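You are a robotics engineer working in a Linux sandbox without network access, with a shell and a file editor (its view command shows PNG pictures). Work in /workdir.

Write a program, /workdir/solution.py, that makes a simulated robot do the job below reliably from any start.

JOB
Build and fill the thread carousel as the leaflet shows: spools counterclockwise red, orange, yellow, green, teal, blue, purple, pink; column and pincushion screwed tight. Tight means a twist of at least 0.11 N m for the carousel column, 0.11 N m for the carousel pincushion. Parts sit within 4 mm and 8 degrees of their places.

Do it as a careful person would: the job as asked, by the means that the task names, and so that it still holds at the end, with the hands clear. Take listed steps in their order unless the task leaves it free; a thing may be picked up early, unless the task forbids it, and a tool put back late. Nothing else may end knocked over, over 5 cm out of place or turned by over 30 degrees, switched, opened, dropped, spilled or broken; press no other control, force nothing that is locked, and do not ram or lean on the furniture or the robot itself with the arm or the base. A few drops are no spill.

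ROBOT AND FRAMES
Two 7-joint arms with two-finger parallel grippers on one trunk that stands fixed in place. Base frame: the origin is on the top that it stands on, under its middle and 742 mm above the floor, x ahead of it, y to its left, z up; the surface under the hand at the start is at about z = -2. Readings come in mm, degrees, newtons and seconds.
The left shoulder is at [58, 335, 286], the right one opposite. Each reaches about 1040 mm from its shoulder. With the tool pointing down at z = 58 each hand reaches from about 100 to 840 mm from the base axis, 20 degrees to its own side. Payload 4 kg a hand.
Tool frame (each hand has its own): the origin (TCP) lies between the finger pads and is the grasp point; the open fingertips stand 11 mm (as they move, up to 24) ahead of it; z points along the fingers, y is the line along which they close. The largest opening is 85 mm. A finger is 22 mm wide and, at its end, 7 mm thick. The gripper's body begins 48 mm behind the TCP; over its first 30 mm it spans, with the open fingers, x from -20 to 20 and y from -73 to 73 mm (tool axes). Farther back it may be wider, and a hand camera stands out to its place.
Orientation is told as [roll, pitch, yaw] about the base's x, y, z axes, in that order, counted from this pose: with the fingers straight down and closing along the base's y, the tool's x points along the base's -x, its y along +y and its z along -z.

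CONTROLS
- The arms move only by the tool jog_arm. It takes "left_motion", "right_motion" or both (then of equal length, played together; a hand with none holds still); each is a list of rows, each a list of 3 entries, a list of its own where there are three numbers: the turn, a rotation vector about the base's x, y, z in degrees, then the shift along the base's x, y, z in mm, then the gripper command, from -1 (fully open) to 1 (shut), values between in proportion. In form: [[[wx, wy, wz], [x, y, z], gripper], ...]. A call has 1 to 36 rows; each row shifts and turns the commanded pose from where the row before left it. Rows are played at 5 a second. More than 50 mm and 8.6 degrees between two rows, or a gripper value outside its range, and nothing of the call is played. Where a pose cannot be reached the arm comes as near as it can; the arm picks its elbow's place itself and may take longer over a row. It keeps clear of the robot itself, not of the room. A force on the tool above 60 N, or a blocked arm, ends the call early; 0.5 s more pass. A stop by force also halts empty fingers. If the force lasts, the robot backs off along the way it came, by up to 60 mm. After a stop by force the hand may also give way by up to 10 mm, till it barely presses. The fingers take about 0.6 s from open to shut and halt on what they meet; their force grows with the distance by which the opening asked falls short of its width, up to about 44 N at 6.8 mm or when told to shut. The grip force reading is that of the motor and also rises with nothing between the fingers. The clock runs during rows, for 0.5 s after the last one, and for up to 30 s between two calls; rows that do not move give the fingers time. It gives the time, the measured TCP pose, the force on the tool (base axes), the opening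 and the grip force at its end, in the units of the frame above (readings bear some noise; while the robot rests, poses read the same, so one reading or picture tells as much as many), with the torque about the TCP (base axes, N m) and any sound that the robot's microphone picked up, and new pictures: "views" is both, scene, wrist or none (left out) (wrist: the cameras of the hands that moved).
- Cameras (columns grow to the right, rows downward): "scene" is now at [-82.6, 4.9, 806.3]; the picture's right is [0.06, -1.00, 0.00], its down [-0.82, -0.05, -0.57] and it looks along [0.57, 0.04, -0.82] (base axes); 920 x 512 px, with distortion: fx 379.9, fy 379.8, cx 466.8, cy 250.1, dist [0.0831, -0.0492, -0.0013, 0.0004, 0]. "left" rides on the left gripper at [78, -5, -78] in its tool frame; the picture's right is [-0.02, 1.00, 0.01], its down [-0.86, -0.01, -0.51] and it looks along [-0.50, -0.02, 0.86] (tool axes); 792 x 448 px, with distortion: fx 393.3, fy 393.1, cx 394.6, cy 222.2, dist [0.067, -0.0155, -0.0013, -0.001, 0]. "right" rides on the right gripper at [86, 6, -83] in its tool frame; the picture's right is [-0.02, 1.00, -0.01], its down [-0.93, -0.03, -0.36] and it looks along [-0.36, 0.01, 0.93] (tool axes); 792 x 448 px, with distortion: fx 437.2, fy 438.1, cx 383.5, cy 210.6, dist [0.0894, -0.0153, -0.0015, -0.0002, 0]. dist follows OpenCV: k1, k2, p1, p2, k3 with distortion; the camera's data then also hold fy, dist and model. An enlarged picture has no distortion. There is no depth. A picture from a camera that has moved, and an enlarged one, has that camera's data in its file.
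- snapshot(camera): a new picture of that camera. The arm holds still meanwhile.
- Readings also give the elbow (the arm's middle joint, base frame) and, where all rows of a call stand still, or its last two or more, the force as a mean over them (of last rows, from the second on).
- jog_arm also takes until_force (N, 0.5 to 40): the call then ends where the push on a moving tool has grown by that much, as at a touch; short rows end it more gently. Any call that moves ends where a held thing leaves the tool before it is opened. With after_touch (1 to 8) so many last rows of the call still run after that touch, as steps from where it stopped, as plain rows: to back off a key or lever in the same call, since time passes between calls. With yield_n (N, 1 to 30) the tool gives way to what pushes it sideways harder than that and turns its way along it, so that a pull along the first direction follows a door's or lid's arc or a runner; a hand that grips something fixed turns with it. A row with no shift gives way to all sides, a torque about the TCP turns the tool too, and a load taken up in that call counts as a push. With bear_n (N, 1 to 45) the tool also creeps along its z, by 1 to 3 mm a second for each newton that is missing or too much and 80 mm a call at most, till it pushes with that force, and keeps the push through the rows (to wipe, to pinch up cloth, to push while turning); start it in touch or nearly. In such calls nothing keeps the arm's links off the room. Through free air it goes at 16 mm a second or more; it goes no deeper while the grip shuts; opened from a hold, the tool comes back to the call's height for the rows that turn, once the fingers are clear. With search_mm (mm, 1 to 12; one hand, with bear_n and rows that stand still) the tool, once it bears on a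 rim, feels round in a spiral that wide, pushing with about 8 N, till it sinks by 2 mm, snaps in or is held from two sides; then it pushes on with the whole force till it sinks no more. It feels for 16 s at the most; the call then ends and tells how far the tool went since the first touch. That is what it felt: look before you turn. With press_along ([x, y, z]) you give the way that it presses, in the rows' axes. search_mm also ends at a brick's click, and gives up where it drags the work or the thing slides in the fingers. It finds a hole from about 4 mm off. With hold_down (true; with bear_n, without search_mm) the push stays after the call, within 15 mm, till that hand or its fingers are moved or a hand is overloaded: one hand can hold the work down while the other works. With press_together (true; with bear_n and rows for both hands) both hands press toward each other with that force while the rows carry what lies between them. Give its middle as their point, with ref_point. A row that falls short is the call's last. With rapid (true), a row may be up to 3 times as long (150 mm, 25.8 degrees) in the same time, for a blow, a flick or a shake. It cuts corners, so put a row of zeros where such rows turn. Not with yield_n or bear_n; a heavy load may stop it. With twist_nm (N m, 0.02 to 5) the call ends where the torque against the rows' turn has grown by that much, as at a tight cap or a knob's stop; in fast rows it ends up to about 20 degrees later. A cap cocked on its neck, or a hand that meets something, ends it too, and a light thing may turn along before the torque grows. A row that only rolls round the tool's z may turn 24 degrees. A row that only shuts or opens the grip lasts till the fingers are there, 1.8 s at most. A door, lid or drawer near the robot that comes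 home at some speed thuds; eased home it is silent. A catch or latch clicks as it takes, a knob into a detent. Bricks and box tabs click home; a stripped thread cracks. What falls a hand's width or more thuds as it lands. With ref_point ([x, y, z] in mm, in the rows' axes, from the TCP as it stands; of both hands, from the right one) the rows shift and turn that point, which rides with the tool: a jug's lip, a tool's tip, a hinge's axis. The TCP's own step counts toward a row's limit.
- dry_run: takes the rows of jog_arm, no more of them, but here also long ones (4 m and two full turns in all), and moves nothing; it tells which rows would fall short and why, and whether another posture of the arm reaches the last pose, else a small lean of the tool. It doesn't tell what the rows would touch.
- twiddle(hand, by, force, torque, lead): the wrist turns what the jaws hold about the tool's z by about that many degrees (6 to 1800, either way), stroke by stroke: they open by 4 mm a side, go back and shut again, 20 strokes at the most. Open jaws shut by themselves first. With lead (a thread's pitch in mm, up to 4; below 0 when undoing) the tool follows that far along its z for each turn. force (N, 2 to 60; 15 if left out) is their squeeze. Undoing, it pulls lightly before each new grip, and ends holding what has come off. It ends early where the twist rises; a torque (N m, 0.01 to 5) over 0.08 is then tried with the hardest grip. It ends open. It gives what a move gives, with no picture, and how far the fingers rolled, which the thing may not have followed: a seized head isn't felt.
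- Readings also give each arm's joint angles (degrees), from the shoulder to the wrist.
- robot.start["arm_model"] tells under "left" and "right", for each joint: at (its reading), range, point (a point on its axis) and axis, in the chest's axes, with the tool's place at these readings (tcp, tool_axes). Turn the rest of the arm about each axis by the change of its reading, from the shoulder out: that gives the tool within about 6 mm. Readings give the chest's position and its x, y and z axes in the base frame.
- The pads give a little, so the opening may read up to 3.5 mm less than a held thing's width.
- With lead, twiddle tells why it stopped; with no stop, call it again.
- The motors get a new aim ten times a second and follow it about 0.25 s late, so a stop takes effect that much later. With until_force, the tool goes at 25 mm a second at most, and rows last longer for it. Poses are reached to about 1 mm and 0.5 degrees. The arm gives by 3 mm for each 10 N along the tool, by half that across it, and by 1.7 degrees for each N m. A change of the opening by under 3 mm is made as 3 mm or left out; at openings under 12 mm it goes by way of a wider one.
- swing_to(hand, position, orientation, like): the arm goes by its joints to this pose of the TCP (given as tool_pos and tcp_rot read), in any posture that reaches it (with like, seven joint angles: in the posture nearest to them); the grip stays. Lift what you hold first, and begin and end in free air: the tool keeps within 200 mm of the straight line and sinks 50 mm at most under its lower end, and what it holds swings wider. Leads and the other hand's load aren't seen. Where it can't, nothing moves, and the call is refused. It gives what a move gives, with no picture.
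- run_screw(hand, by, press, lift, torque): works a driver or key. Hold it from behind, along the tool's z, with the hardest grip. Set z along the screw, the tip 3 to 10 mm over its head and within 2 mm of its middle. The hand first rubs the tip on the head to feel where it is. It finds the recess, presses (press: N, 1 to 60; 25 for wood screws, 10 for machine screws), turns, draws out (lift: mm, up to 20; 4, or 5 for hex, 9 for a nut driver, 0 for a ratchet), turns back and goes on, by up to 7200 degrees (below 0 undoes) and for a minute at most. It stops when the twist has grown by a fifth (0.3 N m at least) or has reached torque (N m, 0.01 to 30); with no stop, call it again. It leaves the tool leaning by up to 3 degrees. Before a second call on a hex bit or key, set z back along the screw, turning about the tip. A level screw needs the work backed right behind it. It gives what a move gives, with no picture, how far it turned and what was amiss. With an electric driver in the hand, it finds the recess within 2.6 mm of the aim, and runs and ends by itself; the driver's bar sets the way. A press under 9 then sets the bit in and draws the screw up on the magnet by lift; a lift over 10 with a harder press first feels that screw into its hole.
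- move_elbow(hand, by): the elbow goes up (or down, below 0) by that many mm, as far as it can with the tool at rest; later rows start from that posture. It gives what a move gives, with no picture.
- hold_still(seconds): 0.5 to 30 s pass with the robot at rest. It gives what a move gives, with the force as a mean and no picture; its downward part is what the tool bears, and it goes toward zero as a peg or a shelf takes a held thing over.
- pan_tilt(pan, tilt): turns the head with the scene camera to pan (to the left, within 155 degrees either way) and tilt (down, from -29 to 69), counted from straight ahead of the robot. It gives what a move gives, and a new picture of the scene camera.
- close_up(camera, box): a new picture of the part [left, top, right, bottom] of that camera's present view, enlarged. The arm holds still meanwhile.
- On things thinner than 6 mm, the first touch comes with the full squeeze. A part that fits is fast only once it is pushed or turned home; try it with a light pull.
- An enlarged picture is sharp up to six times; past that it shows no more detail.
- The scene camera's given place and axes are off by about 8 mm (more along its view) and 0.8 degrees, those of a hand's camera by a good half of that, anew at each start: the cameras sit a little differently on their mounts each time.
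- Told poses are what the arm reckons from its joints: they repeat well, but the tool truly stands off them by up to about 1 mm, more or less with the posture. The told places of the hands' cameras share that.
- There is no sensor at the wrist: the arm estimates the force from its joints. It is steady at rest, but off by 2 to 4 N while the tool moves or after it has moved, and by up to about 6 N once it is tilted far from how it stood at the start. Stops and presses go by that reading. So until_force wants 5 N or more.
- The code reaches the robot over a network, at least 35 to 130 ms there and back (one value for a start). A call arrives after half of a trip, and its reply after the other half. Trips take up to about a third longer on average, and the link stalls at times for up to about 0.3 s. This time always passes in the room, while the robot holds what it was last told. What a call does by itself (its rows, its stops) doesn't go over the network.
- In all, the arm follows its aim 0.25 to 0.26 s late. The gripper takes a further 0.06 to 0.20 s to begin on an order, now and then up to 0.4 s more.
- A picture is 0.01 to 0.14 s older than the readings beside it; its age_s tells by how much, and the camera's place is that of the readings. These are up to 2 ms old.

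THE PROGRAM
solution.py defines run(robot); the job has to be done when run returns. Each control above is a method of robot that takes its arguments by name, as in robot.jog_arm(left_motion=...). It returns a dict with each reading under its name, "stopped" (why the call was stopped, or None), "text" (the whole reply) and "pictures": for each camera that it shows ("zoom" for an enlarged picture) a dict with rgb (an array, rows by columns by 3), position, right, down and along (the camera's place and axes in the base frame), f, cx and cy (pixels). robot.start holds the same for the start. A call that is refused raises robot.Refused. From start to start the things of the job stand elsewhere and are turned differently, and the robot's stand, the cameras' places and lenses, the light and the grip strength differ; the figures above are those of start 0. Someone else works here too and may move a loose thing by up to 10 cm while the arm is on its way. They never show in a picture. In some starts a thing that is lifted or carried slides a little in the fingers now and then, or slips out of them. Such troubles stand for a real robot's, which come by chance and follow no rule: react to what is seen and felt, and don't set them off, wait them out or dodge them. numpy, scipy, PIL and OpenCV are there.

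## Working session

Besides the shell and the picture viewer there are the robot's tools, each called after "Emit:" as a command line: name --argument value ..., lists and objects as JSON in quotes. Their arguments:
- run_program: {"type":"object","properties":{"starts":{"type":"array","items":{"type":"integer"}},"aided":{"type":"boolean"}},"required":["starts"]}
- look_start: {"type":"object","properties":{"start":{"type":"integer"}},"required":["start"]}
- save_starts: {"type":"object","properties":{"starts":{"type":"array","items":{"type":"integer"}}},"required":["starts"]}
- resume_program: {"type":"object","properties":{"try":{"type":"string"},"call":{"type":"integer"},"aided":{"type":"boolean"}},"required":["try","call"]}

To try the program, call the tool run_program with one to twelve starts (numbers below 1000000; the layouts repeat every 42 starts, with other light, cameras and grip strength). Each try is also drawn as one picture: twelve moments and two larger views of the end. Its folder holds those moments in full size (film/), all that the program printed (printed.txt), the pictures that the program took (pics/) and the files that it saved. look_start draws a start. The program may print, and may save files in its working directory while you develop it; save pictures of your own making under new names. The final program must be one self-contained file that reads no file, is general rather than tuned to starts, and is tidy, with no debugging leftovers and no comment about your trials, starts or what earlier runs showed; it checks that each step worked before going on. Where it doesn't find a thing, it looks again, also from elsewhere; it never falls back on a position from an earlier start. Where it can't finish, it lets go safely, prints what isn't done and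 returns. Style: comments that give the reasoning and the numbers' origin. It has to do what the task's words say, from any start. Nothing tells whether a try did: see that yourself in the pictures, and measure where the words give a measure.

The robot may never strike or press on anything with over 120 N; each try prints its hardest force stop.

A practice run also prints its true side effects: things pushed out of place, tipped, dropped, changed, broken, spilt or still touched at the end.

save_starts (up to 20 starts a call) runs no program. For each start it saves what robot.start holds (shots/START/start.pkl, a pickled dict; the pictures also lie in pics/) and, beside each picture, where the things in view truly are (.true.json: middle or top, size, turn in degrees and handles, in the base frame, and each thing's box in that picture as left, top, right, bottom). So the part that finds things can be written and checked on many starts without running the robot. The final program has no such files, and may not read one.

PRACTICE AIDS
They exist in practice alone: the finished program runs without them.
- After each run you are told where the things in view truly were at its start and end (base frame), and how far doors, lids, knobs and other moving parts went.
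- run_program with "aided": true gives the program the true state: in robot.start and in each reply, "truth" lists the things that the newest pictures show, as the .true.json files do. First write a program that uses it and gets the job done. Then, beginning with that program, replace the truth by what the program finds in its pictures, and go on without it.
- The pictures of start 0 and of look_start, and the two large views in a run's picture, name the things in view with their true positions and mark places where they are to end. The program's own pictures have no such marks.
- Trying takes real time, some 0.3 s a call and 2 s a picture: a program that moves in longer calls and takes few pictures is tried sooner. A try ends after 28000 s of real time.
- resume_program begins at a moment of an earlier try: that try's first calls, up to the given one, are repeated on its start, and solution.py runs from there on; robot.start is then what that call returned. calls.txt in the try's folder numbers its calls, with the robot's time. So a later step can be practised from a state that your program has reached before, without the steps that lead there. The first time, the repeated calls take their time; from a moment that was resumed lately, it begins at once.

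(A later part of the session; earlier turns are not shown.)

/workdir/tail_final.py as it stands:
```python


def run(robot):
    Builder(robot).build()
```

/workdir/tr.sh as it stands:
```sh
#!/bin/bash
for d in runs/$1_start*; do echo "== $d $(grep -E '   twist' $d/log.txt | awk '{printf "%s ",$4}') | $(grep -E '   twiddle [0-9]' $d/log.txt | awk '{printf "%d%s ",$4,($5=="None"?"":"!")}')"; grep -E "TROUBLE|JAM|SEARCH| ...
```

Emit:
run_program --starts '[67,81,2001,2002,2003,2004,2005,2006,2007,2009]' --aided true

```text
start 67: the program ran to its end; ended at 1245 s after 602 calls; force stops 0; side effects: none; picture: runs/049_start67/film.png
truly, at the start (base frame, mm): carousel base middle [491.0, 110.0, 40.0], turned 104.0 degrees; bearing ring middle [663.0, -189.0, 9.0], turned 120.0 degrees; large turntable middle [479.0, -146.0, 23.0], turned -14.0 degrees; carousel spool middle [529.0, 436.0, 25.0], turned -27.0 degrees; carousel spool middle [496.0, 358.0, 25.0], turned -10.0 degrees; carousel spool middle [566.0, 303.0, 25.0], turned 114.0 degrees; carousel spool middle [607.0, 251.0, 25.0], turned -76.0 degrees; carousel spool middle [610.0, 426.0, 25.0], turned 74.0 degrees; carousel spool middle [579.0, 366.0, 25.0], turned 60.0 degrees; carousel spool middle [455.0, 287.0, 25.0], turned 38.0 degrees; carousel spool middle [470.0, 228.0, 25.0], turned -15.0 degrees; small turntable middle [363.0, 400.0, 17.0], turned 79.0 degrees; carousel bobbin middle [583.0, -57.0, 9.0], turned -122.0 degrees; carousel thimble middle [369.0, 167.0, 14.0], turned 72.0 degrees; carousel bobbin middle [615.0, -77.0, 9.0], turned -131.0 degrees; carousel thimble middle [403.0, 272.0, 14.0], turned -54.0 degrees
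truly, at the end (base frame, mm): carousel base middle [493.0, 112.0, 40.0], turned 93.0 degrees; bearing ring middle [493.0, 112.0, 29.0], turned 141.0 degrees; large turntable middle [493.0, 112.0, 55.0], turned -1.0 degrees; carousel spool middle [542.0, 159.0, 66.0], turned -60.0 degrees; carousel spool middle [494.0, 180.0, 66.0], turned -35.0 degrees; carousel spool middle [446.0, 161.0, 66.0], turned 77.0 degrees; carousel spool middle [425.0, 114.0, 66.0], turned -143.0 degrees; carousel spool middle [444.0, 65.0, 66.0], turned 17.0 degrees; carousel spool middle [492.0, 44.0, 66.0], turned 12.0 degrees; carousel spool middle [540.0, 63.0, 66.0], turned 17.0 degrees; carousel spool middle [562.0, 111.0, 66.0], turned -83.0 degrees; small turntable middle [493.0, 112.0, 130.0], turned 34.0 degrees; carousel bobbin middle [454.0, 131.0, 130.0], turned -134.0 degrees; carousel thimble middle [490.0, 156.0, 135.0], turned -146.0 degrees; carousel bobbin middle [496.0, 69.0, 130.0], turned -168.0 degrees; carousel thimble middle [532.0, 93.0, 135.0], turned -73.0 degrees
[602] END 20 of 20

start 81: the program ran to its end; ended at 1479 s after 658 calls; force stops 0; side effects: none; picture: runs/049_start81/film.png
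truly, at the start (base frame, mm): carousel base middle [448.0, 31.0, 43.0], turned 36.0 degrees; bearing ring middle [603.0, -280.0, 11.0], turned -50.0 degrees; large turntable middle [445.0, -239.0, 25.0], turned -147.0 degrees; carousel spool middle [608.0, 204.0, 27.0], turned 28.0 degrees; carousel spool middle [505.0, 154.0, 27.0], turned 52.0 degrees; carousel spool middle [665.0, 372.0, 27.0], turned -177.0 degrees; carousel spool middle [710.0, 136.0, 10.0], turned -99.0 degrees; carousel spool middle [407.0, 221.0, 27.0], turned 143.0 degrees; carousel spool middle [663.0, 203.0, 27.0], turned 88.0 degrees; carousel spool middle [591.0, 372.0, 27.0], turned 54.0 degrees; carousel spool middle [566.0, 258.0, 27.0], turned -132.0 degrees; small turntable middle [436.0, 410.0, 19.0], turned 17.0 degrees; carousel bobbin middle [600.0, -148.0, 11.0], turned 104.0 degrees; carousel thimble middle [653.0, 8.0, 16.0], turned 63.0 degrees; carousel bobbin middle [458.0, 197.0, 11.0], turned 77.0 degrees; carousel thimble middle [417.0, 284.0, 16.0], turned 112.0 degrees
truly, at the end (base frame, mm): carousel base middle [447.0, 31.0, 43.0], turned 31.0 degrees; large turntable middle [447.0, 30.0, 57.0], turned -120.0 degrees; carousel spool middle [513.0, 49.0, 68.0], turned 4.0 degrees; carousel spool middle [481.0, 90.0, 68.0], turned 9.0 degrees; carousel spool middle [429.0, 96.0, 68.0], turned 148.0 degrees; carousel spool middle [388.0, 64.0, 68.0], turned 88.0 degrees; carousel spool middle [382.0, 12.0, 68.0], turned 109.0 degrees; carousel spool middle [414.0, -29.0, 68.0], turned 54.0 degrees; carousel spool middle [465.0, -36.0, 68.0], turned -1.0 degrees; carousel spool middle [506.0, -4.0, 68.0], turned 133.0 degrees; small turntable middle [448.0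, 30.0, 132.0], turned -36.0 degrees; carousel bobbin middle [407.0, 13.0, 132.0], turned 118.0 degrees; carousel thimble middle [413.0, 56.0, 137.0], turned 60.0 degrees; carousel bobbin middle [483.0, 4.0, 132.0], turned 53.0 degrees; carousel thimble middle [488.0, 48.0, 137.0], turned 146.0 degrees; carousel bobbin middle [452.0, 74.0, 132.0], turned 103.0 degrees
[658] END 20 of 20

start 2001: the program ran to its end; ended at 1572 s after 718 calls; force stops 0; side effects: none; picture: runs/049_start2001/film.png
truly, at the start (base frame, mm): carousel base middle [474.0, -44.0, 45.0], turned 80.0 degrees; bearing ring middle [507.0, -184.0, 13.0], turned -89.0 degrees; large turntable middle [476.0, -328.0, 27.0], turned 64.0 degrees; carousel spool middle [586.0, 269.0, 29.0], turned -23.0 degrees; carousel spool middle [686.0, 214.0, 12.0], turned -95.0 degrees; carousel spool middle [527.0, 333.0, 29.0], turned -19.0 degrees; carousel spool middle [446.0, 88.0, 29.0], turned -69.0 degrees; carousel spool middle [595.0, 85.0, 29.0], turned -9.0 degrees; carousel spool middle [634.0, 276.0, 29.0], turned -58.0 degrees; carousel spool middle [591.0, 175.0, 29.0], turned 72.0 degrees; carousel spool middle [363.0, 162.0, 29.0], turned 28.0 degrees; small turntable middle [410.0, 277.0, 21.0], turned -157.0 degrees; carousel bobbin middle [568.0, -186.0, 13.0], turned 99.0 degrees; carousel thimble middle [370.0, 85.0, 18.0], turned -73.0 degrees; carousel bobbin middle [527.0, 100.0, 13.0], turned 11.0 degrees; carousel thimble middle [527.0, 210.0, 18.0], turned -132.0 degrees
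truly, at the end (base frame, mm): carousel base middle [473.0, -40.0, 45.0], turned 69.0 degrees; bearing ring middle [473.0, -41.0, 33.0], turned -89.0 degrees; large turntable middle [473.0, -41.0, 59.0], turned 86.0 degrees; carousel spool middle [525.0, 3.0, 70.0], turned -62.0 degrees; carousel spool middle [478.0, 27.0, 70.0], turned 122.0 degrees; carousel spool middle [429.0, 11.0, 70.0], turned -47.0 degrees; carousel spool middle [405.0, -36.0, 70.0], turned -98.0 degrees; carousel spool middle [422.0, -85.0, 70.0], turned -38.0 degrees; carousel spool middle [468.0, -109.0, 70.0], turned -106.0 degrees; carousel spool middle [518.0, -93.0, 70.0], turned 99.0 degrees; carousel spool middle [541.0, -46.0, 70.0], turned -9.0 degrees; small turntable middle [473.0, -41.0, 134.0], turned 165.0 degrees; carousel bobbin middle [431.0, -29.0, 134.0], turned 119.0 degrees; carousel thimble middle [462.0, 2.0, 139.0], turned -23.0 degrees; carousel bobbin middle [504.0, -10.0, 134.0], turned -30.0 degrees; carousel thimble middle [515.0, -52.0, 139.0], turned -132.0 degrees
[718] END 20 of 20

start 2002: the program ran to its end; ended at 2522 s after 961 calls; force stops 0; side effects: none; picture: runs/049_start2002/film.png
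truly, at the start (base frame, mm): carousel base middle [398.0, -55.0, 44.0], turned 40.0 degrees; bearing ring middle [804.0, -187.0, 9.0], turned 13.0 degrees; large turntable middle [588.0, -242.0, 26.0], turned 137.0 degrees; carousel spool middle [336.0, 353.0, 28.0], turned -66.0 degrees; carousel spool middle [391.0, 113.0, 28.0], turned 115.0 degrees; carousel spool middle [307.0, 248.0, 28.0], turned 148.0 degrees; carousel spool middle [274.0, 65.0, 28.0], turned 61.0 degrees; carousel spool middle [388.0, 209.0, 28.0], turned -37.0 degrees; carousel spool middle [414.0, 294.0, 28.0], turned 3.0 degrees; carousel spool middle [460.0, 287.0, 11.0], turned -47.0 degrees; carousel spool middle [280.0, 186.0, 28.0], turned -67.0 degrees; small turntable middle [159.0, 205.0, 20.0], turned 82.0 degrees; carousel bobbin middle [617.0, -59.0, 12.0], turned -174.0 degrees; carousel thimble middle [484.0, 157.0, 17.0], turned -77.0 degrees; carousel bobbin middle [344.0, 82.0, 12.0], turned 162.0 degrees; carousel thimble middle [277.0, 142.0, 17.0], turned 48.0 degrees
truly, at the end (base frame, mm): carousel base middle [396.0, -55.0, 44.0], turned 36.0 degrees; bearing ring middle [396.0, -54.0, 32.0], turned 66.0 degrees; large turntable middle [396.0, -55.0, 58.0], turned 168.0 degrees; carousel spool middle [410.0, 12.0, 69.0], turned 23.0 degrees; carousel spool middle [359.0, 3.0, 69.0], turned 115.0 degrees; carousel spool middle [330.0, -40.0, 69.0], turned 126.0 degrees; carousel spool middle [338.0, -92.0, 69.0], turned 64.0 degrees; carousel spool middle [381.0, -121.0, 69.0], turned -89.0 degrees; carousel spool middle [432.0, -112.0, 69.0], turned -19.0 degrees; carousel spool middle [463.0, -69.0, 69.0], turned 140.0 degrees; carousel spool middle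 [453.0, -18.0, 69.0], turned -31.0 degrees; small turntable middle [396.0, -55.0, 133.0], turned 29.0 degrees; carousel bobbin middle [358.0, -33.0, 133.0], turned 152.0 degrees; carousel thimble middle [433.0, -78.0, 138.0], turned -162.0 degrees; carousel bobbin middle [434.0, -34.0, 133.0], turned 161.0 degrees; carousel thimble middle [397.0, -12.0, 138.0], turned 74.0 degrees
[961] END 20 of 20

start 2003: the program ran to its end; ended at 1265 s after 595 calls; force stops 0; side effects: none; picture: runs/049_start2003/film.png
truly, at the start (base frame, mm): carousel base middle [502.0, -7.0, 43.0], turned -86.0 degrees; bearing ring middle [602.0, -336.0, 11.0], turned 103.0 degrees; large turntable middle [450.0, -258.0, 25.0], turned 130.0 degrees; carousel spool middle [490.0, 237.0, 27.0], turned -3.0 degrees; carousel spool middle [588.0, 352.0, 27.0], turned -96.0 degrees; carousel spool middle [576.0, 132.0, 27.0], turned 18.0 degrees; carousel spool middle [452.0, 311.0, 27.0], turned -15.0 degrees; carousel spool middle [530.0, 269.0, 27.0], turned 110.0 degrees; carousel spool middle [646.0, 189.0, 27.0], turned -90.0 degrees; carousel spool middle [663.0, 79.0, 27.0], turned -53.0 degrees; carousel spool middle [417.0, 268.0, 27.0], turned 117.0 degrees; small turntable middle [482.0, 382.0, 19.0], turned -77.0 degrees; carousel bobbin middle [385.0, -110.0, 11.0], turned 26.0 degrees; carousel thimble middle [461.0, 156.0, 16.0], turned -62.0 degrees; carousel bobbin middle [347.0, 23.0, 1.0], turned -19.0 degrees; carousel thimble middle [346.0, 188.0, 5.0], turned -84.0 degrees
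truly, at the end (base frame, mm): carousel base middle [502.0, -8.0, 43.0], turned -99.0 degrees; bearing ring middle [502.0, -8.0, 31.0], turned 131.0 degrees; large turntable middle [502.0, -8.0, 57.0], turned 140.0 degrees; carousel spool middle [545.0, 44.0, 68.0], turned -32.0 degrees; carousel spool middle [496.0, 59.0, 68.0], turned -114.0 degrees; carousel spool middle [450.0, 35.0, 68.0], turned 0.0 degrees; carousel spool middle [435.0, -14.0, 68.0], turned -24.0 degrees; carousel spool middle [459.0, -61.0, 68.0], turned 60.0 degrees; carousel spool middle [509.0, -76.0, 68.0], turned -109.0 degrees; carousel spool middle [555.0, -51.0, 68.0], turned -43.0 degrees; carousel spool middle [570.0, -1.0, 68.0], turned 67.0 degrees; small turntable middle [502.0, -8.0, 132.0], turned -132.0 degrees; carousel bobbin middle [545.0, -17.0, 132.0], turned 45.0 degrees; carousel thimble middle [531.0, 24.0, 137.0], turned -63.0 degrees; carousel bobbin middle [488.0, 33.0, 132.0], turned 19.0 degrees; carousel thimble middle [515.0, -50.0, 137.0], turned 82.0 degrees
[595] END 20 of 20

start 2004: the program ran to its end; ended at 1190 s after 578 calls; force stops 0; side effects: none; picture: runs/049_start2004/film.png
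truly, at the start (base frame, mm): carousel base middle [495.0, 81.0, 45.0], turned 14.0 degrees; bearing ring middle [628.0, -162.0, 14.0], turned -136.0 degrees; large turntable middle [437.0, -237.0, 28.0], turned -22.0 degrees; carousel spool middle [586.0, 263.0, 30.0], turned 73.0 degrees; carousel spool middle [439.0, 230.0, 30.0], turned 160.0 degrees; carousel spool middle [513.0, 309.0, 30.0], turned -74.0 degrees; carousel spool middle [600.0, 198.0, 30.0], turned 73.0 degrees; carousel spool middle [600.0, -81.0, 30.0], turned 18.0 degrees; carousel spool middle [359.0, 255.0, 30.0], turned -96.0 degrees; carousel spool middle [608.0, 331.0, 30.0], turned -147.0 degrees; carousel spool middle [571.0, 398.0, 30.0], turned -158.0 degrees; small turntable middle [419.0, 406.0, 22.0], turned 15.0 degrees; carousel bobbin middle [629.0, -21.0, 14.0], turned -109.0 degrees; carousel thimble middle [371.0, 157.0, 19.0], turned -134.0 degrees; carousel bobbin middle [452.0, -74.0, 14.0], turned 139.0 degrees; carousel thimble middle [360.0, 97.0, 19.0], turned -164.0 degrees
truly, at the end (base frame, mm): carousel base middle [497.0, 81.0, 45.0], turned 5.0 degrees; bearing ring middle [497.0, 82.0, 34.0], turned -123.0 degrees; large turntable middle [498.0, 82.0, 60.0], turned -1.0 degrees; carousel spool middle [547.0, 129.0, 71.0], turned 47.0 degrees; carousel spool middle [499.0, 149.0, 71.0], turned 145.0 degrees; carousel spool middle [451.0, 130.0, 71.0], turned -90.0 degrees; carousel spool middle [429.0, 83.0, 71.0], turned 7.0 degrees; carousel spool middle [449.0, 34.0, 71.0], turned 12.0 degrees; carousel spool middle [496.0, 13.0, 71.0], turned -123.0 degrees; carousel spool middle [545.0, 33.0, 71.0], turned -164.0 degrees; carousel spool middle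 [566.0, 81.0, 71.0], turned 116.0 degrees; small turntable middle [498.0, 81.0, 135.0], turned -38.0 degrees; carousel bobbin middle [457.0, 65.0, 135.0], turned -96.0 degrees; carousel thimble middle [492.0, 38.0, 140.0], turned 128.0 degrees; carousel bobbin middle [504.0, 124.0, 135.0], turned 121.0 degrees; carousel thimble middle [464.0, 108.0, 140.0], turned -142.0 degrees
[578] END 20 of 20

start 2005: the program ran to its end; ended at 1333 s after 622 calls; force stops 0; side effects: none; picture: runs/049_start2005/film.png
truly, at the start (base frame, mm): carousel base middle [436.0, -35.0, 39.0], turned 122.0 degrees; bearing ring middle [498.0, -183.0, 7.0], turned 8.0 degrees; large turntable middle [606.0, -266.0, 21.0], turned 32.0 degrees; carousel spool middle [417.0, 226.0, 23.0], turned 107.0 degrees; carousel spool middle [289.0, 79.0, 23.0], turned 0.0 degrees; carousel spool middle [357.0, 325.0, 23.0], turned -77.0 degrees; carousel spool middle [519.0, 132.0, 23.0], turned 158.0 degrees; carousel spool middle [412.0, -161.0, 23.0], turned -4.0 degrees; carousel spool middle [376.0, 152.0, 23.0], turned -81.0 degrees; carousel spool middle [256.0, 45.0, 23.0], turned 89.0 degrees; carousel spool middle [410.0, 124.0, 23.0], turned -14.0 degrees; small turntable middle [226.0, 230.0, 15.0], turned -17.0 degrees; carousel bobbin middle [712.0, -126.0, 7.0], turned 171.0 degrees; carousel thimble middle [154.0, 101.0, 1.0], turned 131.0 degrees; carousel bobbin middle [663.0, -110.0, 7.0], turned 161.0 degrees; carousel thimble middle [312.0, 298.0, 12.0], turned -108.0 degrees
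truly, at the end (base frame, mm): carousel base middle [436.0, -35.0, 39.0], turned 119.0 degrees; bearing ring middle [436.0, -35.0, 27.0], turned 14.0 degrees; large turntable middle [436.0, -35.0, 53.0], turned 56.0 degrees; carousel spool middle [473.0, 22.0, 64.0], turned 83.0 degrees; carousel spool middle [423.0, 32.0, 64.0], turned -33.0 degrees; carousel spool middle [379.0, 3.0, 64.0], turned -178.0 degrees; carousel spool middle [369.0, -48.0, 64.0], turned 121.0 degrees; carousel spool middle [398.0, -91.0, 64.0], turned -7.0 degrees; carousel spool middle [449.0, -101.0, 64.0], turned -104.0 degrees; carousel spool middle [492.0, -73.0, 64.0], turned 137.0 degrees; carousel spool middle [503.0, -21.0, 64.0], turned -47.0 degrees; small turntable middle [436.0, -35.0, 128.0], turned -52.0 degrees; carousel bobbin middle [463.0, -70.0, 128.0], turned -112.0 degrees; carousel thimble middle [479.0, -29.0, 133.0], turned -78.0 degrees; carousel bobbin middle [393.0, -41.0, 128.0], turned 179.0 degrees; carousel thimble middle [420.0, -76.0, 133.0], turned 149.0 degrees
[622] END 20 of 20

start 2006: the program ran to its end; ended at 1377 s after 623 calls; force stops 0; side effects: none; picture: runs/049_start2006/film.png
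truly, at the start (base frame, mm): carousel base middle [450.0, 120.0, 47.0], turned 69.0 degrees; bearing ring middle [608.0, -125.0, 16.0], turned 165.0 degrees; large turntable middle [475.0, -190.0, 30.0], turned -106.0 degrees; carousel spool middle [599.0, 308.0, 32.0], turned 94.0 degrees; carousel spool middle [628.0, 495.0, 14.0], turned -33.0 degrees; carousel spool middle [524.0, 449.0, 32.0], turned 91.0 degrees; carousel spool middle [570.0, 403.0, 32.0], turned 156.0 degrees; carousel spool middle [488.0, 351.0, 32.0], turned -112.0 degrees; carousel spool middle [592.0, -25.0, 32.0], turned 7.0 degrees; carousel spool middle [618.0, 90.0, 32.0], turned 75.0 degrees; carousel spool middle [560.0, 345.0, 32.0], turned 24.0 degrees; small turntable middle [383.0, 377.0, 24.0], turned -82.0 degrees; carousel bobbin middle [315.0, 140.0, 10.0], turned 101.0 degrees; carousel thimble middle [431.0, -64.0, 21.0], turned -24.0 degrees; carousel bobbin middle [584.0, -279.0, 16.0], turned -148.0 degrees; carousel thimble middle [351.0, 227.0, 21.0], turned -151.0 degrees
truly, at the end (base frame, mm): carousel base middle [450.0, 120.0, 47.0], turned 65.0 degrees; bearing ring middle [449.0, 121.0, 36.0], turned -169.0 degrees; large turntable middle [449.0, 121.0, 62.0], turned -87.0 degrees; carousel spool middle [494.0, 171.0, 73.0], turned 74.0 degrees; carousel spool middle [446.0, 188.0, 73.0], turned -95.0 degrees; carousel spool middle [399.0, 166.0, 73.0], turned 68.0 degrees; carousel spool middle [381.0, 117.0, 73.0], turned 54.0 degrees; carousel spool middle [404.0, 70.0, 73.0], turned -153.0 degrees; carousel spool middle [453.0, 53.0, 73.0], turned 3.0 degrees; carousel spool middle [500.0, 76.0, 73.0], turned 82.0 degrees; carousel spool middle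 [517.0, 124.0, 73.0], turned -39.0 degrees; small turntable middle [450.0, 121.0, 137.0], turned -125.0 degrees; carousel bobbin middle [493.0, 117.0, 137.0], turned 60.0 degrees; carousel thimble middle [475.0, 157.0, 142.0], turned -9.0 degrees; carousel bobbin middle [425.0, 85.0, 137.0], turned -113.0 degrees; carousel thimble middle [407.0, 123.0, 142.0], turned 115.0 degrees
[623] END 20 of 20

start 2007: the program ran to its end; ended at 1310 s after 612 calls; force stops 0; side effects: none; picture: runs/049_start2007/film.png
truly, at the start (base frame, mm): carousel base middle [481.0, 44.0, 47.0], turned 169.0 degrees; bearing ring middle [644.0, -424.0, 6.0], turned 101.0 degrees; large turntable middle [442.0, -296.0, 30.0], turned 13.0 degrees; carousel spool middle [567.0, 181.0, 32.0], turned 3.0 degrees; carousel spool middle [624.0, 21.0, 32.0], turned 43.0 degrees; carousel spool middle [635.0, 51.0, 32.0], turned -46.0 degrees; carousel spool middle [640.0, 353.0, 32.0], turned -75.0 degrees; carousel spool middle [546.0, 324.0, 32.0], turned -151.0 degrees; carousel spool middle [503.0, 175.0, 32.0], turned 157.0 degrees; carousel spool middle [569.0, 354.0, 32.0], turned 73.0 degrees; carousel spool middle [619.0, 240.0, 32.0], turned 102.0 degrees; small turntable middle [429.0, 310.0, 24.0], turned -20.0 degrees; carousel bobbin middle [533.0, -223.0, 16.0], turned -134.0 degrees; carousel thimble middle [369.0, 114.0, 21.0], turned -1.0 degrees; carousel bobbin middle [506.0, -186.0, 16.0], turned -78.0 degrees; carousel thimble middle [428.0, -138.0, 21.0], turned -72.0 degrees
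truly, at the end (base frame, mm): carousel base middle [480.0, 44.0, 47.0], turned 160.0 degrees; large turntable middle [480.0, 44.0, 62.0], turned 37.0 degrees; carousel spool middle [534.0, 85.0, 73.0], turned -15.0 degrees; carousel spool middle [490.0, 111.0, 73.0], turned 10.0 degrees; carousel spool middle [439.0, 99.0, 73.0], turned -27.0 degrees; carousel spool middle [413.0, 53.0, 73.0], turned -151.0 degrees; carousel spool middle [426.0, 3.0, 73.0], turned 141.0 degrees; carousel spool middle [471.0, -24.0, 73.0], turned 146.0 degrees; carousel spool middle [522.0, -10.0, 73.0], turned 46.0 degrees; carousel spool middle [547.0, 34.0, 73.0], turned 34.0 degrees; small turntable middle [480.0, 44.0, 137.0], turned -57.0 degrees; carousel bobbin middle [437.0, 42.0, 137.0], turned -103.0 degrees; carousel thimble middle [461.0, 5.0, 142.0], turned 12.0 degrees; carousel bobbin middle [505.0, 8.0, 137.0], turned -7.0 degrees; carousel thimble middle [457.0, 80.0, 142.0], turned -151.0 degrees; carousel bobbin middle [500.0, 83.0, 137.0], turned 168.0 degrees
[612] END 20 of 20

start 2009: the program ran to its end; ended at 1395 s after 658 calls; force stops 0; side effects: none; picture: runs/049_start2009/film.png
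truly, at the start (base frame, mm): carousel base middle [487.0, -105.0, 40.0], turned 82.0 degrees; bearing ring middle [592.0, -454.0, 9.0], turned -44.0 degrees; large turntable middle [468.0, -364.0, 23.0], turned -123.0 degrees; carousel spool middle [384.0, 125.0, 25.0], turned 72.0 degrees; carousel spool middle [543.0, 59.0, 25.0], turned -61.0 degrees; carousel spool middle [486.0, 69.0, 25.0], turned 126.0 degrees; carousel spool middle [602.0, 232.0, 25.0], turned -3.0 degrees; carousel spool middle [612.0, 57.0, 25.0], turned 159.0 degrees; carousel spool middle [447.0, 103.0, 25.0], turned -115.0 degrees; carousel spool middle [501.0, 145.0, 25.0], turned 155.0 degrees; carousel spool middle [542.0, 225.0, 25.0], turned 162.0 degrees; small turntable middle [392.0, 258.0, 17.0], turned 19.0 degrees; carousel bobbin middle [540.0, -187.0, 9.0], turned -95.0 degrees; carousel thimble middle [452.0, -232.0, 14.0], turned -144.0 degrees; carousel bobbin middle [369.0, -190.0, 9.0], turned 128.0 degrees; carousel thimble middle [675.0, 28.0, 2.0], turned 75.0 degrees
truly, at the end (base frame, mm): carousel base middle [487.0, -105.0, 40.0], turned 79.0 degrees; large turntable middle [487.0, -104.0, 55.0], turned -88.0 degrees; carousel spool middle [533.0, -55.0, 66.0], turned 30.0 degrees; carousel spool middle [485.0, -36.0, 66.0], turned -74.0 degrees; carousel spool middle [437.0, -58.0, 66.0], turned 108.0 degrees; carousel spool middle [419.0, -106.0, 66.0], turned -67.0 degrees; carousel spool middle [440.0, -154.0, 66.0], turned 125.0 degrees; carousel spool middle [489.0, -172.0, 66.0], turned -139.0 degrees; carousel spool middle [536.0, -151.0, 66.0], turned 163.0 degrees; carousel spool middle [555.0, -102.0, 66.0], turned 100.0 degrees; small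 turntable middle [487.0, -105.0, 130.0], turned -15.0 degrees; carousel bobbin middle [475.0, -63.0, 130.0], turned -61.0 degrees; carousel thimble middle [445.0, -94.0, 135.0], turned -142.0 degrees; carousel bobbin middle [456.0, -135.0, 130.0], turned -176.0 degrees; carousel thimble middle [498.0, -147.0, 135.0], turned -68.0 degrees; carousel bobbin middle [529.0, -116.0, 130.0], turned -30.0 degrees
[658] END 20 of 20
```

```bash
cd /workdir && ls && cp -r src src_049 2>/dev/null; cat mkfinal.sh; ./tr.sh 049 170 | head -150
```

```text
__pycache__
build.sh
data
dev.py
devlib.py
e1.py
e10.py
e2.py
e3.py
e4.py
e5.py
e6.py
e7.py
e8.py
e9.py
ed.py
ends.py
ends2.py
final.py
final_036.py
final_040.py
lint.py
mem.log
mkfinal.sh
mock.py
mon.log
mon.sh
mont.py
o1.txt
o2.txt
pics
rect.py
runs
sh.py
shots
showtruth.py
solution.py
src
src_030
src_032
src_036
src_040
src_042
src_047
start0
t1.py
t10.py
t11.py
t12.py
t13.py
t14.py
t15.py
t16.py
t17.py
t18.py
t19.py
t2.py
t20.py
t21.py
t22.py
t23.py
t24.py
t25.py
t26.py
t27.py
t28.py
t29.py
t3.py
t30.py
t31.py
t32.py
t33.py
t34.py
t35.py
t36.py
t37.py
t38.py
t39.py
t4.py
t40.py
t41.py
t42.py
t43.py
t44.py
t45.py
t46.py
t47.py
t48.py
t5.py
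t6.py
t60.py
t61.py
t62.py
t63.py
t7.py
t70.py
t71.py
t72.py
t73.py
t74.py
t75.py
t76.py
t77.py
t78.py
t79.py
t8.py
t80.py
t81.py
t82.py
t83.py
t84.py
t85.py
t86.py
t9.py
tail_drop.py
tail_final.py
tail_full.py
tail_grip.py
tail_home.py
tail_probe.py
tail_res.py
tail_res63.py
tail_sv.py
tail_tw.py
tail_x.py
tr.sh
tune.py
vw.py
#!/bin/bash
# the source without its #DEV lines -> $1 (final.py)
cd /workdir; out=${1:-final.py}
cat src/[0-9]*.py tail_final.py | grep -v '#DEV$' > $out
python3 -m py_compile $out && wc -l $out && awk 'length>120{print FILENAME":"NR": "length}' $out
python3 lint.py $out
== runs/049_start2001 0.68 1.12  | 97 187 189 189 190 190 190 190 99! 105 194 195 196 196 196 196 160! 
[88 210s] TROUBLE the large turntable is not where it was
[302 610s] TROUBLE the purple spool slipped
[349 719s] TROUBLE the purple spool slipped
== runs/049_start2002 0.08 0.21 0.16 0.71  | 110 186 187 188 188 188 188 188 124! 2! 101 195 196 196 197 195 196 138! 
[480 1000s] TROUBLE the thimble is not where it was
[611 1402s] TROUBLE the thimble is not where it was
[691 1683s] TROUBLE the thimble is not where it was
[767 1955s] TROUBLE the thimble is not where it was
[839 2186s] TROUBLE no thimble is in view
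== runs/049_start2003 0.19 0.25 0.20 0.25 0.46  | 107 188 191 191 192 191 192 192 91! 0! 102 195 196 196 196 196 196 160! 
== runs/049_start2004 0.54 0.96  | 103 196 197 197 196 196 196 197 61! 106 194 196 196 195 196 195 138! 
== runs/049_start2005 0.33 0.70  | 104 185 188 188 188 188 188 188 99! 114 193 194 194 195 195 194 137! 
[541 1118s] JAM thimble 10.8
== runs/049_start2006 0.32 0.86  | 111 194 195 196 196 197 196 196 70! 104 197 198 198 197 197 197 139! 
[113 268s] TROUBLE the large turntable slipped
[114 271s] TROUBLE the large turntable slipped
== runs/049_start2007 0.46 0.86  | 100 191 194 194 194 194 194 194 70! 97 196 197 197 197 197 198 161! 
[433 898s] TROUBLE the thimble slipped
== runs/049_start2009 0.21 0.19 0.21 0.74  | 108 186 189 189 189 189 188 188 99! 2! 94 193 195 195 195 195 195 160! 
[394 831s] TROUBLE the bobbin is not where it was
== runs/049_start67 0.50 0.80  | 100 197 199 199 199 198 199 199 32! 109 192 195 195 195 195 195 160! 
[423 854s] TROUBLE the bobbin is not where it was
== runs/049_start81 0.46 0.73  | 93 190 192 192 192 192 191 192 92! 94 194 195 195 196 195 195 160! 
[450 980s] TROUBLE the thimble is not where it was
```

```bash
cd /workdir && grep -n -v '^\s*$' runs/049_start2002/printed.txt | awk -F'[][ ]' '{print}' | sed -n '1,400p' | grep -n -E '^\d*|.' | awk 'length<260' | grep -E '\[(4[5-9][0-9]|[5-8][0-9][0-9]) ' | cut -c1-200 | head -150
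```

```text
grep: warning: stray \ before d
```

```bash
cd /workdir && wc -l src/*.py && cat src/75_handle.py
```

```text
    21 src/00_head.py
    88 src/10_geometry.py
   140 src/20_shapes.py
    39 src/22_dims.py
   258 src/30_vision.py
   335 src/40_robot.py
   134 src/50_bench.py
   242 src/55_find.py
   196 src/60_plan.py
   237 src/70_job.py
   176 src/75_handle.py
   276 src/80_build.py
  2142 total


SAME_PLACE = 15.0  # mm; less than any two like parts can stand apart


class Handler(Worker):
    """Takes parts up, whatever way they lie."""

    def inspect(self, arm, part):
        """A close look at a part and its neighbours: anything may have been moved since the survey."""
        bench, shape = self.bench, part.shape
        plain = part.pose.tilt < 3 and bench.off_mat(part.middle) < -shape.radius / 2 and not bench.raised(part)
        past = () if bench.raised(part) or bench.roofed(part) else bench.built
        views = [(170 + shape.reach, 30 * side, 0.3 * side, past) for side in ([0] if plain else [-1, 1])]
        arm = next((hand for hand in (arm, *self.arms)
                    if all(plan_view(hand, bench, part.middle, *view) for view in views)), arm)
        pictures = [self.look(arm, ball(part.middle, shape.reach + 40), *view) for view in views]
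        others, picture = bench.besides(part) + [bench.mat], pictures[-1]
        fit = locate(pictures[::-1], shape, [part.pose], 10, 1.0, others=others, tilt=10.0, height=2.0)
        if not shape.period:
            fit = settle(picture, pictures, shape, fit.pose, bench, others)
            if not plain or evidence(fit) < 0.6:
                bare = [view.without(bench.besides(part)) for view in pictures]
                anew = identify(bare[-1], picture.project(part.middle), part.lowest, bare, [shape], bench, others)
                if norm(anew.pose.out(shape.middle) - part.middle) < SAME_PLACE:
                    fit = max(fit, anew, key=evidence)
        log(f"inspect {part} {fit.score:.2f} moved {fit.pose.out(shape.middle) - part.middle} tilt {fit.pose.tilt:.0f}", level=2) #DEV
        keep_all(f"inspect {part}", pictures, bench, fit=(shape.name, fit.pose.p, fit.pose.R)) #DEV
        # In the hand's shadow a faint fit will do, if it is on the spot.
        moved = norm(fit.pose.out(shape.middle) - part.middle)
        if not (moved < SAME_PLACE and evidence(fit) > 0.2 or moved < 2.5 and fit.score > 0.28):
            bench.missed.append(part)
            raise Trouble(f"the {part} is not where it was")
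        before, part.pose = part.pose, fit.pose
        bench.orient(part, before)

    def choose(self, parts, able, tight=False):
        """The arm, the part and the grasp that cost least and stand a close look, or None.
        An arm that is not among the `able` ones would have to pass the part on."""
        parts = [part for part in parts if tight or not self.bench.roofed(part)]
        for _ in range(3):
            pairs = [(max(grasp[0], 12 * (arm not in able)) + 1.5 * (arm is not self.active)
                      + norm(part.middle - arm.shoulder) / 150, arm, part) for part in parts for arm in self.arms
                     if (grasp := plan_grasp(arm, part, self.bench, self.bench.besides(part), tight))]
            if not pairs:
                break
            _, arm, part = min(pairs, key=lambda pair: pair[0])
            self.inspect(arm, part)
            if grasp := plan_grasp(arm, part, self.bench, self.bench.besides(part), tight):
                return arm, part, grasp
        return None

    def pick(self, arm, part, grasp):
        """Takes the part and lifts it. Tells whether it is held along its axis."""
        bench, shape = self.bench, part.shape
        _, tool, opening = grasp
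        arm.jaws(opening)
        back = tip_reach(opening) - tool.into(part.skin)[:, 2].min() + 14
        self.travel(arm, tool.shifted(-back * tool.axis))
        # A last look, from just above it.
        picture = arm.shoot(ball(part.middle, shape.reach + 12))
        fit = locate([picture], shape, [part.pose], 8, 0.8, others=bench.besides(part), tilt=1.0, height=0.3)
        moved = fit.pose.out(shape.middle) - part.middle
        log(f"pick {part} {arm.side} cost {grasp[0]:.1f} open {opening} score {fit.score:.2f} moved {moved}", level=2) #DEV
        keep_all(f"pick {part}", [picture], bench, fit=(shape.name, fit.pose.p, fit.pose.R)) #DEV
        if fit.score < 0.25 or norm(moved) > 4:
            raise Trouble(f"the {part} is not where it was")
        tool, part.pose = tool.shifted(moved), part.pose.shifted(moved)
        if arm.feel(tool) > 2.5:
            log(f"   short {arm.tool.p - tool.p} F {arm.force}", level=2) #DEV
            bench.balked.append(tool)
            arm.move(arm.aim.shifted(-back * tool.axis))
            raise Trouble(f"the fingers met something on the way to the {part}")
        arm.jaws(0)
        log(f"   grip {arm.opening} at {arm.tool.p - tool.p} F {arm.force}", level=2) #DEV
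        # The pads give, so the opening reads up to 3.5 mm under the width.
        if not -5.5 < arm.opening - width_of(shape, tool.inverse() @ part.pose) < 3:
            bench.balked.append(tool)
            arm.jaws(opening)
            arm.move(arm.aim.shifted(-back * tool.axis))
            raise Trouble(f"the fingers did not close on the {part}")
        arm.take(part)
        arm.move(plan_lift(arm, bench), stride=8.0)
        return angle(arm.held.axis, -UP) < 6

    def gauge(self, arm):
        """Sees how the part sits in the fingers, where it may have slid or swung."""
        part = arm.load
        picture = arm.shoot(ball(part.middle, part.shape.reach + 8))
        # The pads hold it in their middle.
        centred = part.pose.shifted(-arm.tool.R[:, 1] * arm.tool.into(part.middle)[1])
        guesses = [centred.turned(arm.tool.R[:, 1] * swung, part.middle).shifted(UP * slid)
                   for swung in (0, -6, 6, -14, 14) for slid in (0, -3, 3, -7, -12, -18)]
        fit = refine([picture], part.shape, centred, 1.5, tilt=4.0, height=2.0)
        shifted = locate([picture], part.shape, guesses, 6, 0.7, 4, tilt=8.0, height=4.0)
        if shifted.score > 1.15 * fit.score:
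            fit = shifted
        held = arm.tool.inverse() @ fit.pose
        log(f"   gauge {fit.score:.2f} foot {held.p} change {held.p - arm.held.p} lean {swing(-UP, held.axis)[:2]}", level=2) #DEV
        keep_all(f"gauge {part}", [picture], self.bench, fit=(part.shape.name, fit.pose.p, fit.pose.R), tool=(arm.tool.p, arm.tool.R)) #DEV
        if fit.score > 0.25:
            arm.held, part.pose = held, fit.pose

    def let_go(self, arm, opening):
        """Opens the fingers and draws them back until they are clear of the part."""
        part, arm.load = arm.load, None
        arm.jaws(opening)
        back = tip_reach(opening) - arm.tool.into(part.skin)[:, 2].min() + 16
        arm.move(arm.aim.shifted(-back * arm.aim.axis), stride=12.0)

    def put_down(self, arm, next_arms):
        """Sets the held part on the mat, where one of `next_arms` can take it."""
        if not arm.slack:
            self.gauge(arm)
        tool, opening = plan_rest(arm, self.bench, next_arms)
        log(f"put down {arm.load} at {(tool @ arm.held).p} tilt {(tool @ arm.held).tilt:.0f} tool {tool.axis}") #DEV
        self.travel(arm, tool.shifted(UP * 16))
        arm.feel(tool.shifted(-UP * arm.slack))
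        arm.load.pose = tool @ arm.held
        if arm.load.pose.tilt > 45:
            # Taking it the same way again would gain nothing.
            self.bench.balked.append(tool)
        log(f"   at {arm.tool.p - tool.p} F {arm.force} joints {arm.joints}", level=2) #DEV
        self.let_go(arm, opening)

    def set_aside(self, part, tight=False):
        """Moves the part to a free place. Tells whether there was room to take it."""
        if chosen := self.choose([part], self.arms, tight):
            self.pick(*chosen)
            self.put_down(chosen[0], self.arms)
        return bool(chosen)

    def clear_round_base(self):
        """What would be left under the large turntable's rim, or too close beside it, is moved out first.
        Beside the finished carousel it is the hand's body that needs the room, no longer just a finger."""
        for part in list(self.bench.loose):
            apart = norm((part.middle - self.deck.middle)[:2]) - LARGE.radius
            needed = max(part.shape.radius + 6, 32 if part.shape in (SPOOL, COLUMN) else 50)
            if apart < needed and part.shape is not LARGE and not self.set_aside(part):
                self.make_room(part)
                if not self.set_aside(part, tight=True):
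                    raise Trouble(f"the {part} is hemmed in")

    def make_room(self, part):
        """Moves what keeps the hands from this part: a loose neighbour, or else the carousel.
        Tells whether anything was moved."""
        bench = self.bench
        if not bench.roofed(part) and any(plan_grasp(arm, part, bench, bench.built) for arm in self.arms):
            neighbours = sorted(set(bench.loose) - {part}, key=lambda other: part.distance(other.skin).min())
            return any(self.set_aside(other) for other in neighbours[:3])
        if self.deck.shape.period and not bench.raised(part) and gap(part, bench.built, 70.0) < 70:
            for aside, arm in itertools.product((0, 30, -30, 60, -60, 90, -90), self.arms):
                way = level(bearing(self.deck.middle - part.middle) + aside)
                if tool := plan_shove(arm, bench, way):
                    return self.shove(arm, tool, way)
        return False

    def shove(self, arm, tool, way):
        """Slides the carousel along the mat, or first moves what is in its way."""
        there = self.deck.middle + way * SHOVE
        for part in self.bench.loose:
            if (part.middle - there) @ way > 0 and norm((part.skin - there)[:, :2]).min() < LARGE.radius + 22:
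                return self.set_aside(part)
        arm.jaws(SHOVE_OPENING)
        self.travel(arm, tool.shifted(UP * 30 - way * 10))
        if arm.feel(tool.shifted(-way * 10)) > 2.5:
            raise Trouble("the fingers met something on the way to the carousel's rim")
        # The carousel slides at about 10 N; three times that means that it has met something.
        arm.go(tool.shifted(way * SHOVE), stride=6.0, until_force=30)
        moved = way * max((arm.tool.p - tool.p) @ way, 0)
        log(f"SHOVE {moved} F {arm.force}") #DEV
        for part in self.bench.built:
            part.pose = part.pose.shifted(moved)
        arm.move(arm.aim.shifted(UP * 10 - way * 15), stride=8.0)
        self.sight([self.look(arm, ball(self.deck.middle, self.deck.shape.reach + 20), 250)], 25)
        return True
```

```bash
cd /workdir && cat tr.sh && ls runs/049_start2002 | head && grep -n -E 'TROUBLE|survey|found|missed|inspect|SURVEY' runs/049_start2002/printed.txt | cut -c1-190 | tail -50
```

```text
#!/bin/bash
for d in runs/$1_start*; do echo "== $d $(grep -E '   twist' $d/log.txt | awk '{printf "%s ",$4}') | $(grep -E '   twiddle [0-9]' $d/log.txt | awk '{printf "%d%s ",$4,($5=="None"?"":"!")}')"; grep -E "TROUBLE|JAM|SEARCH|LAG|PARK|Error|crack" $d/log.txt | cut -c1-${2:-130}; done
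calls.txt
film
film.png
log.txt
pics
pics.pkl
printed.txt
solution.py
state_106.pkl
state_129.pkl
```

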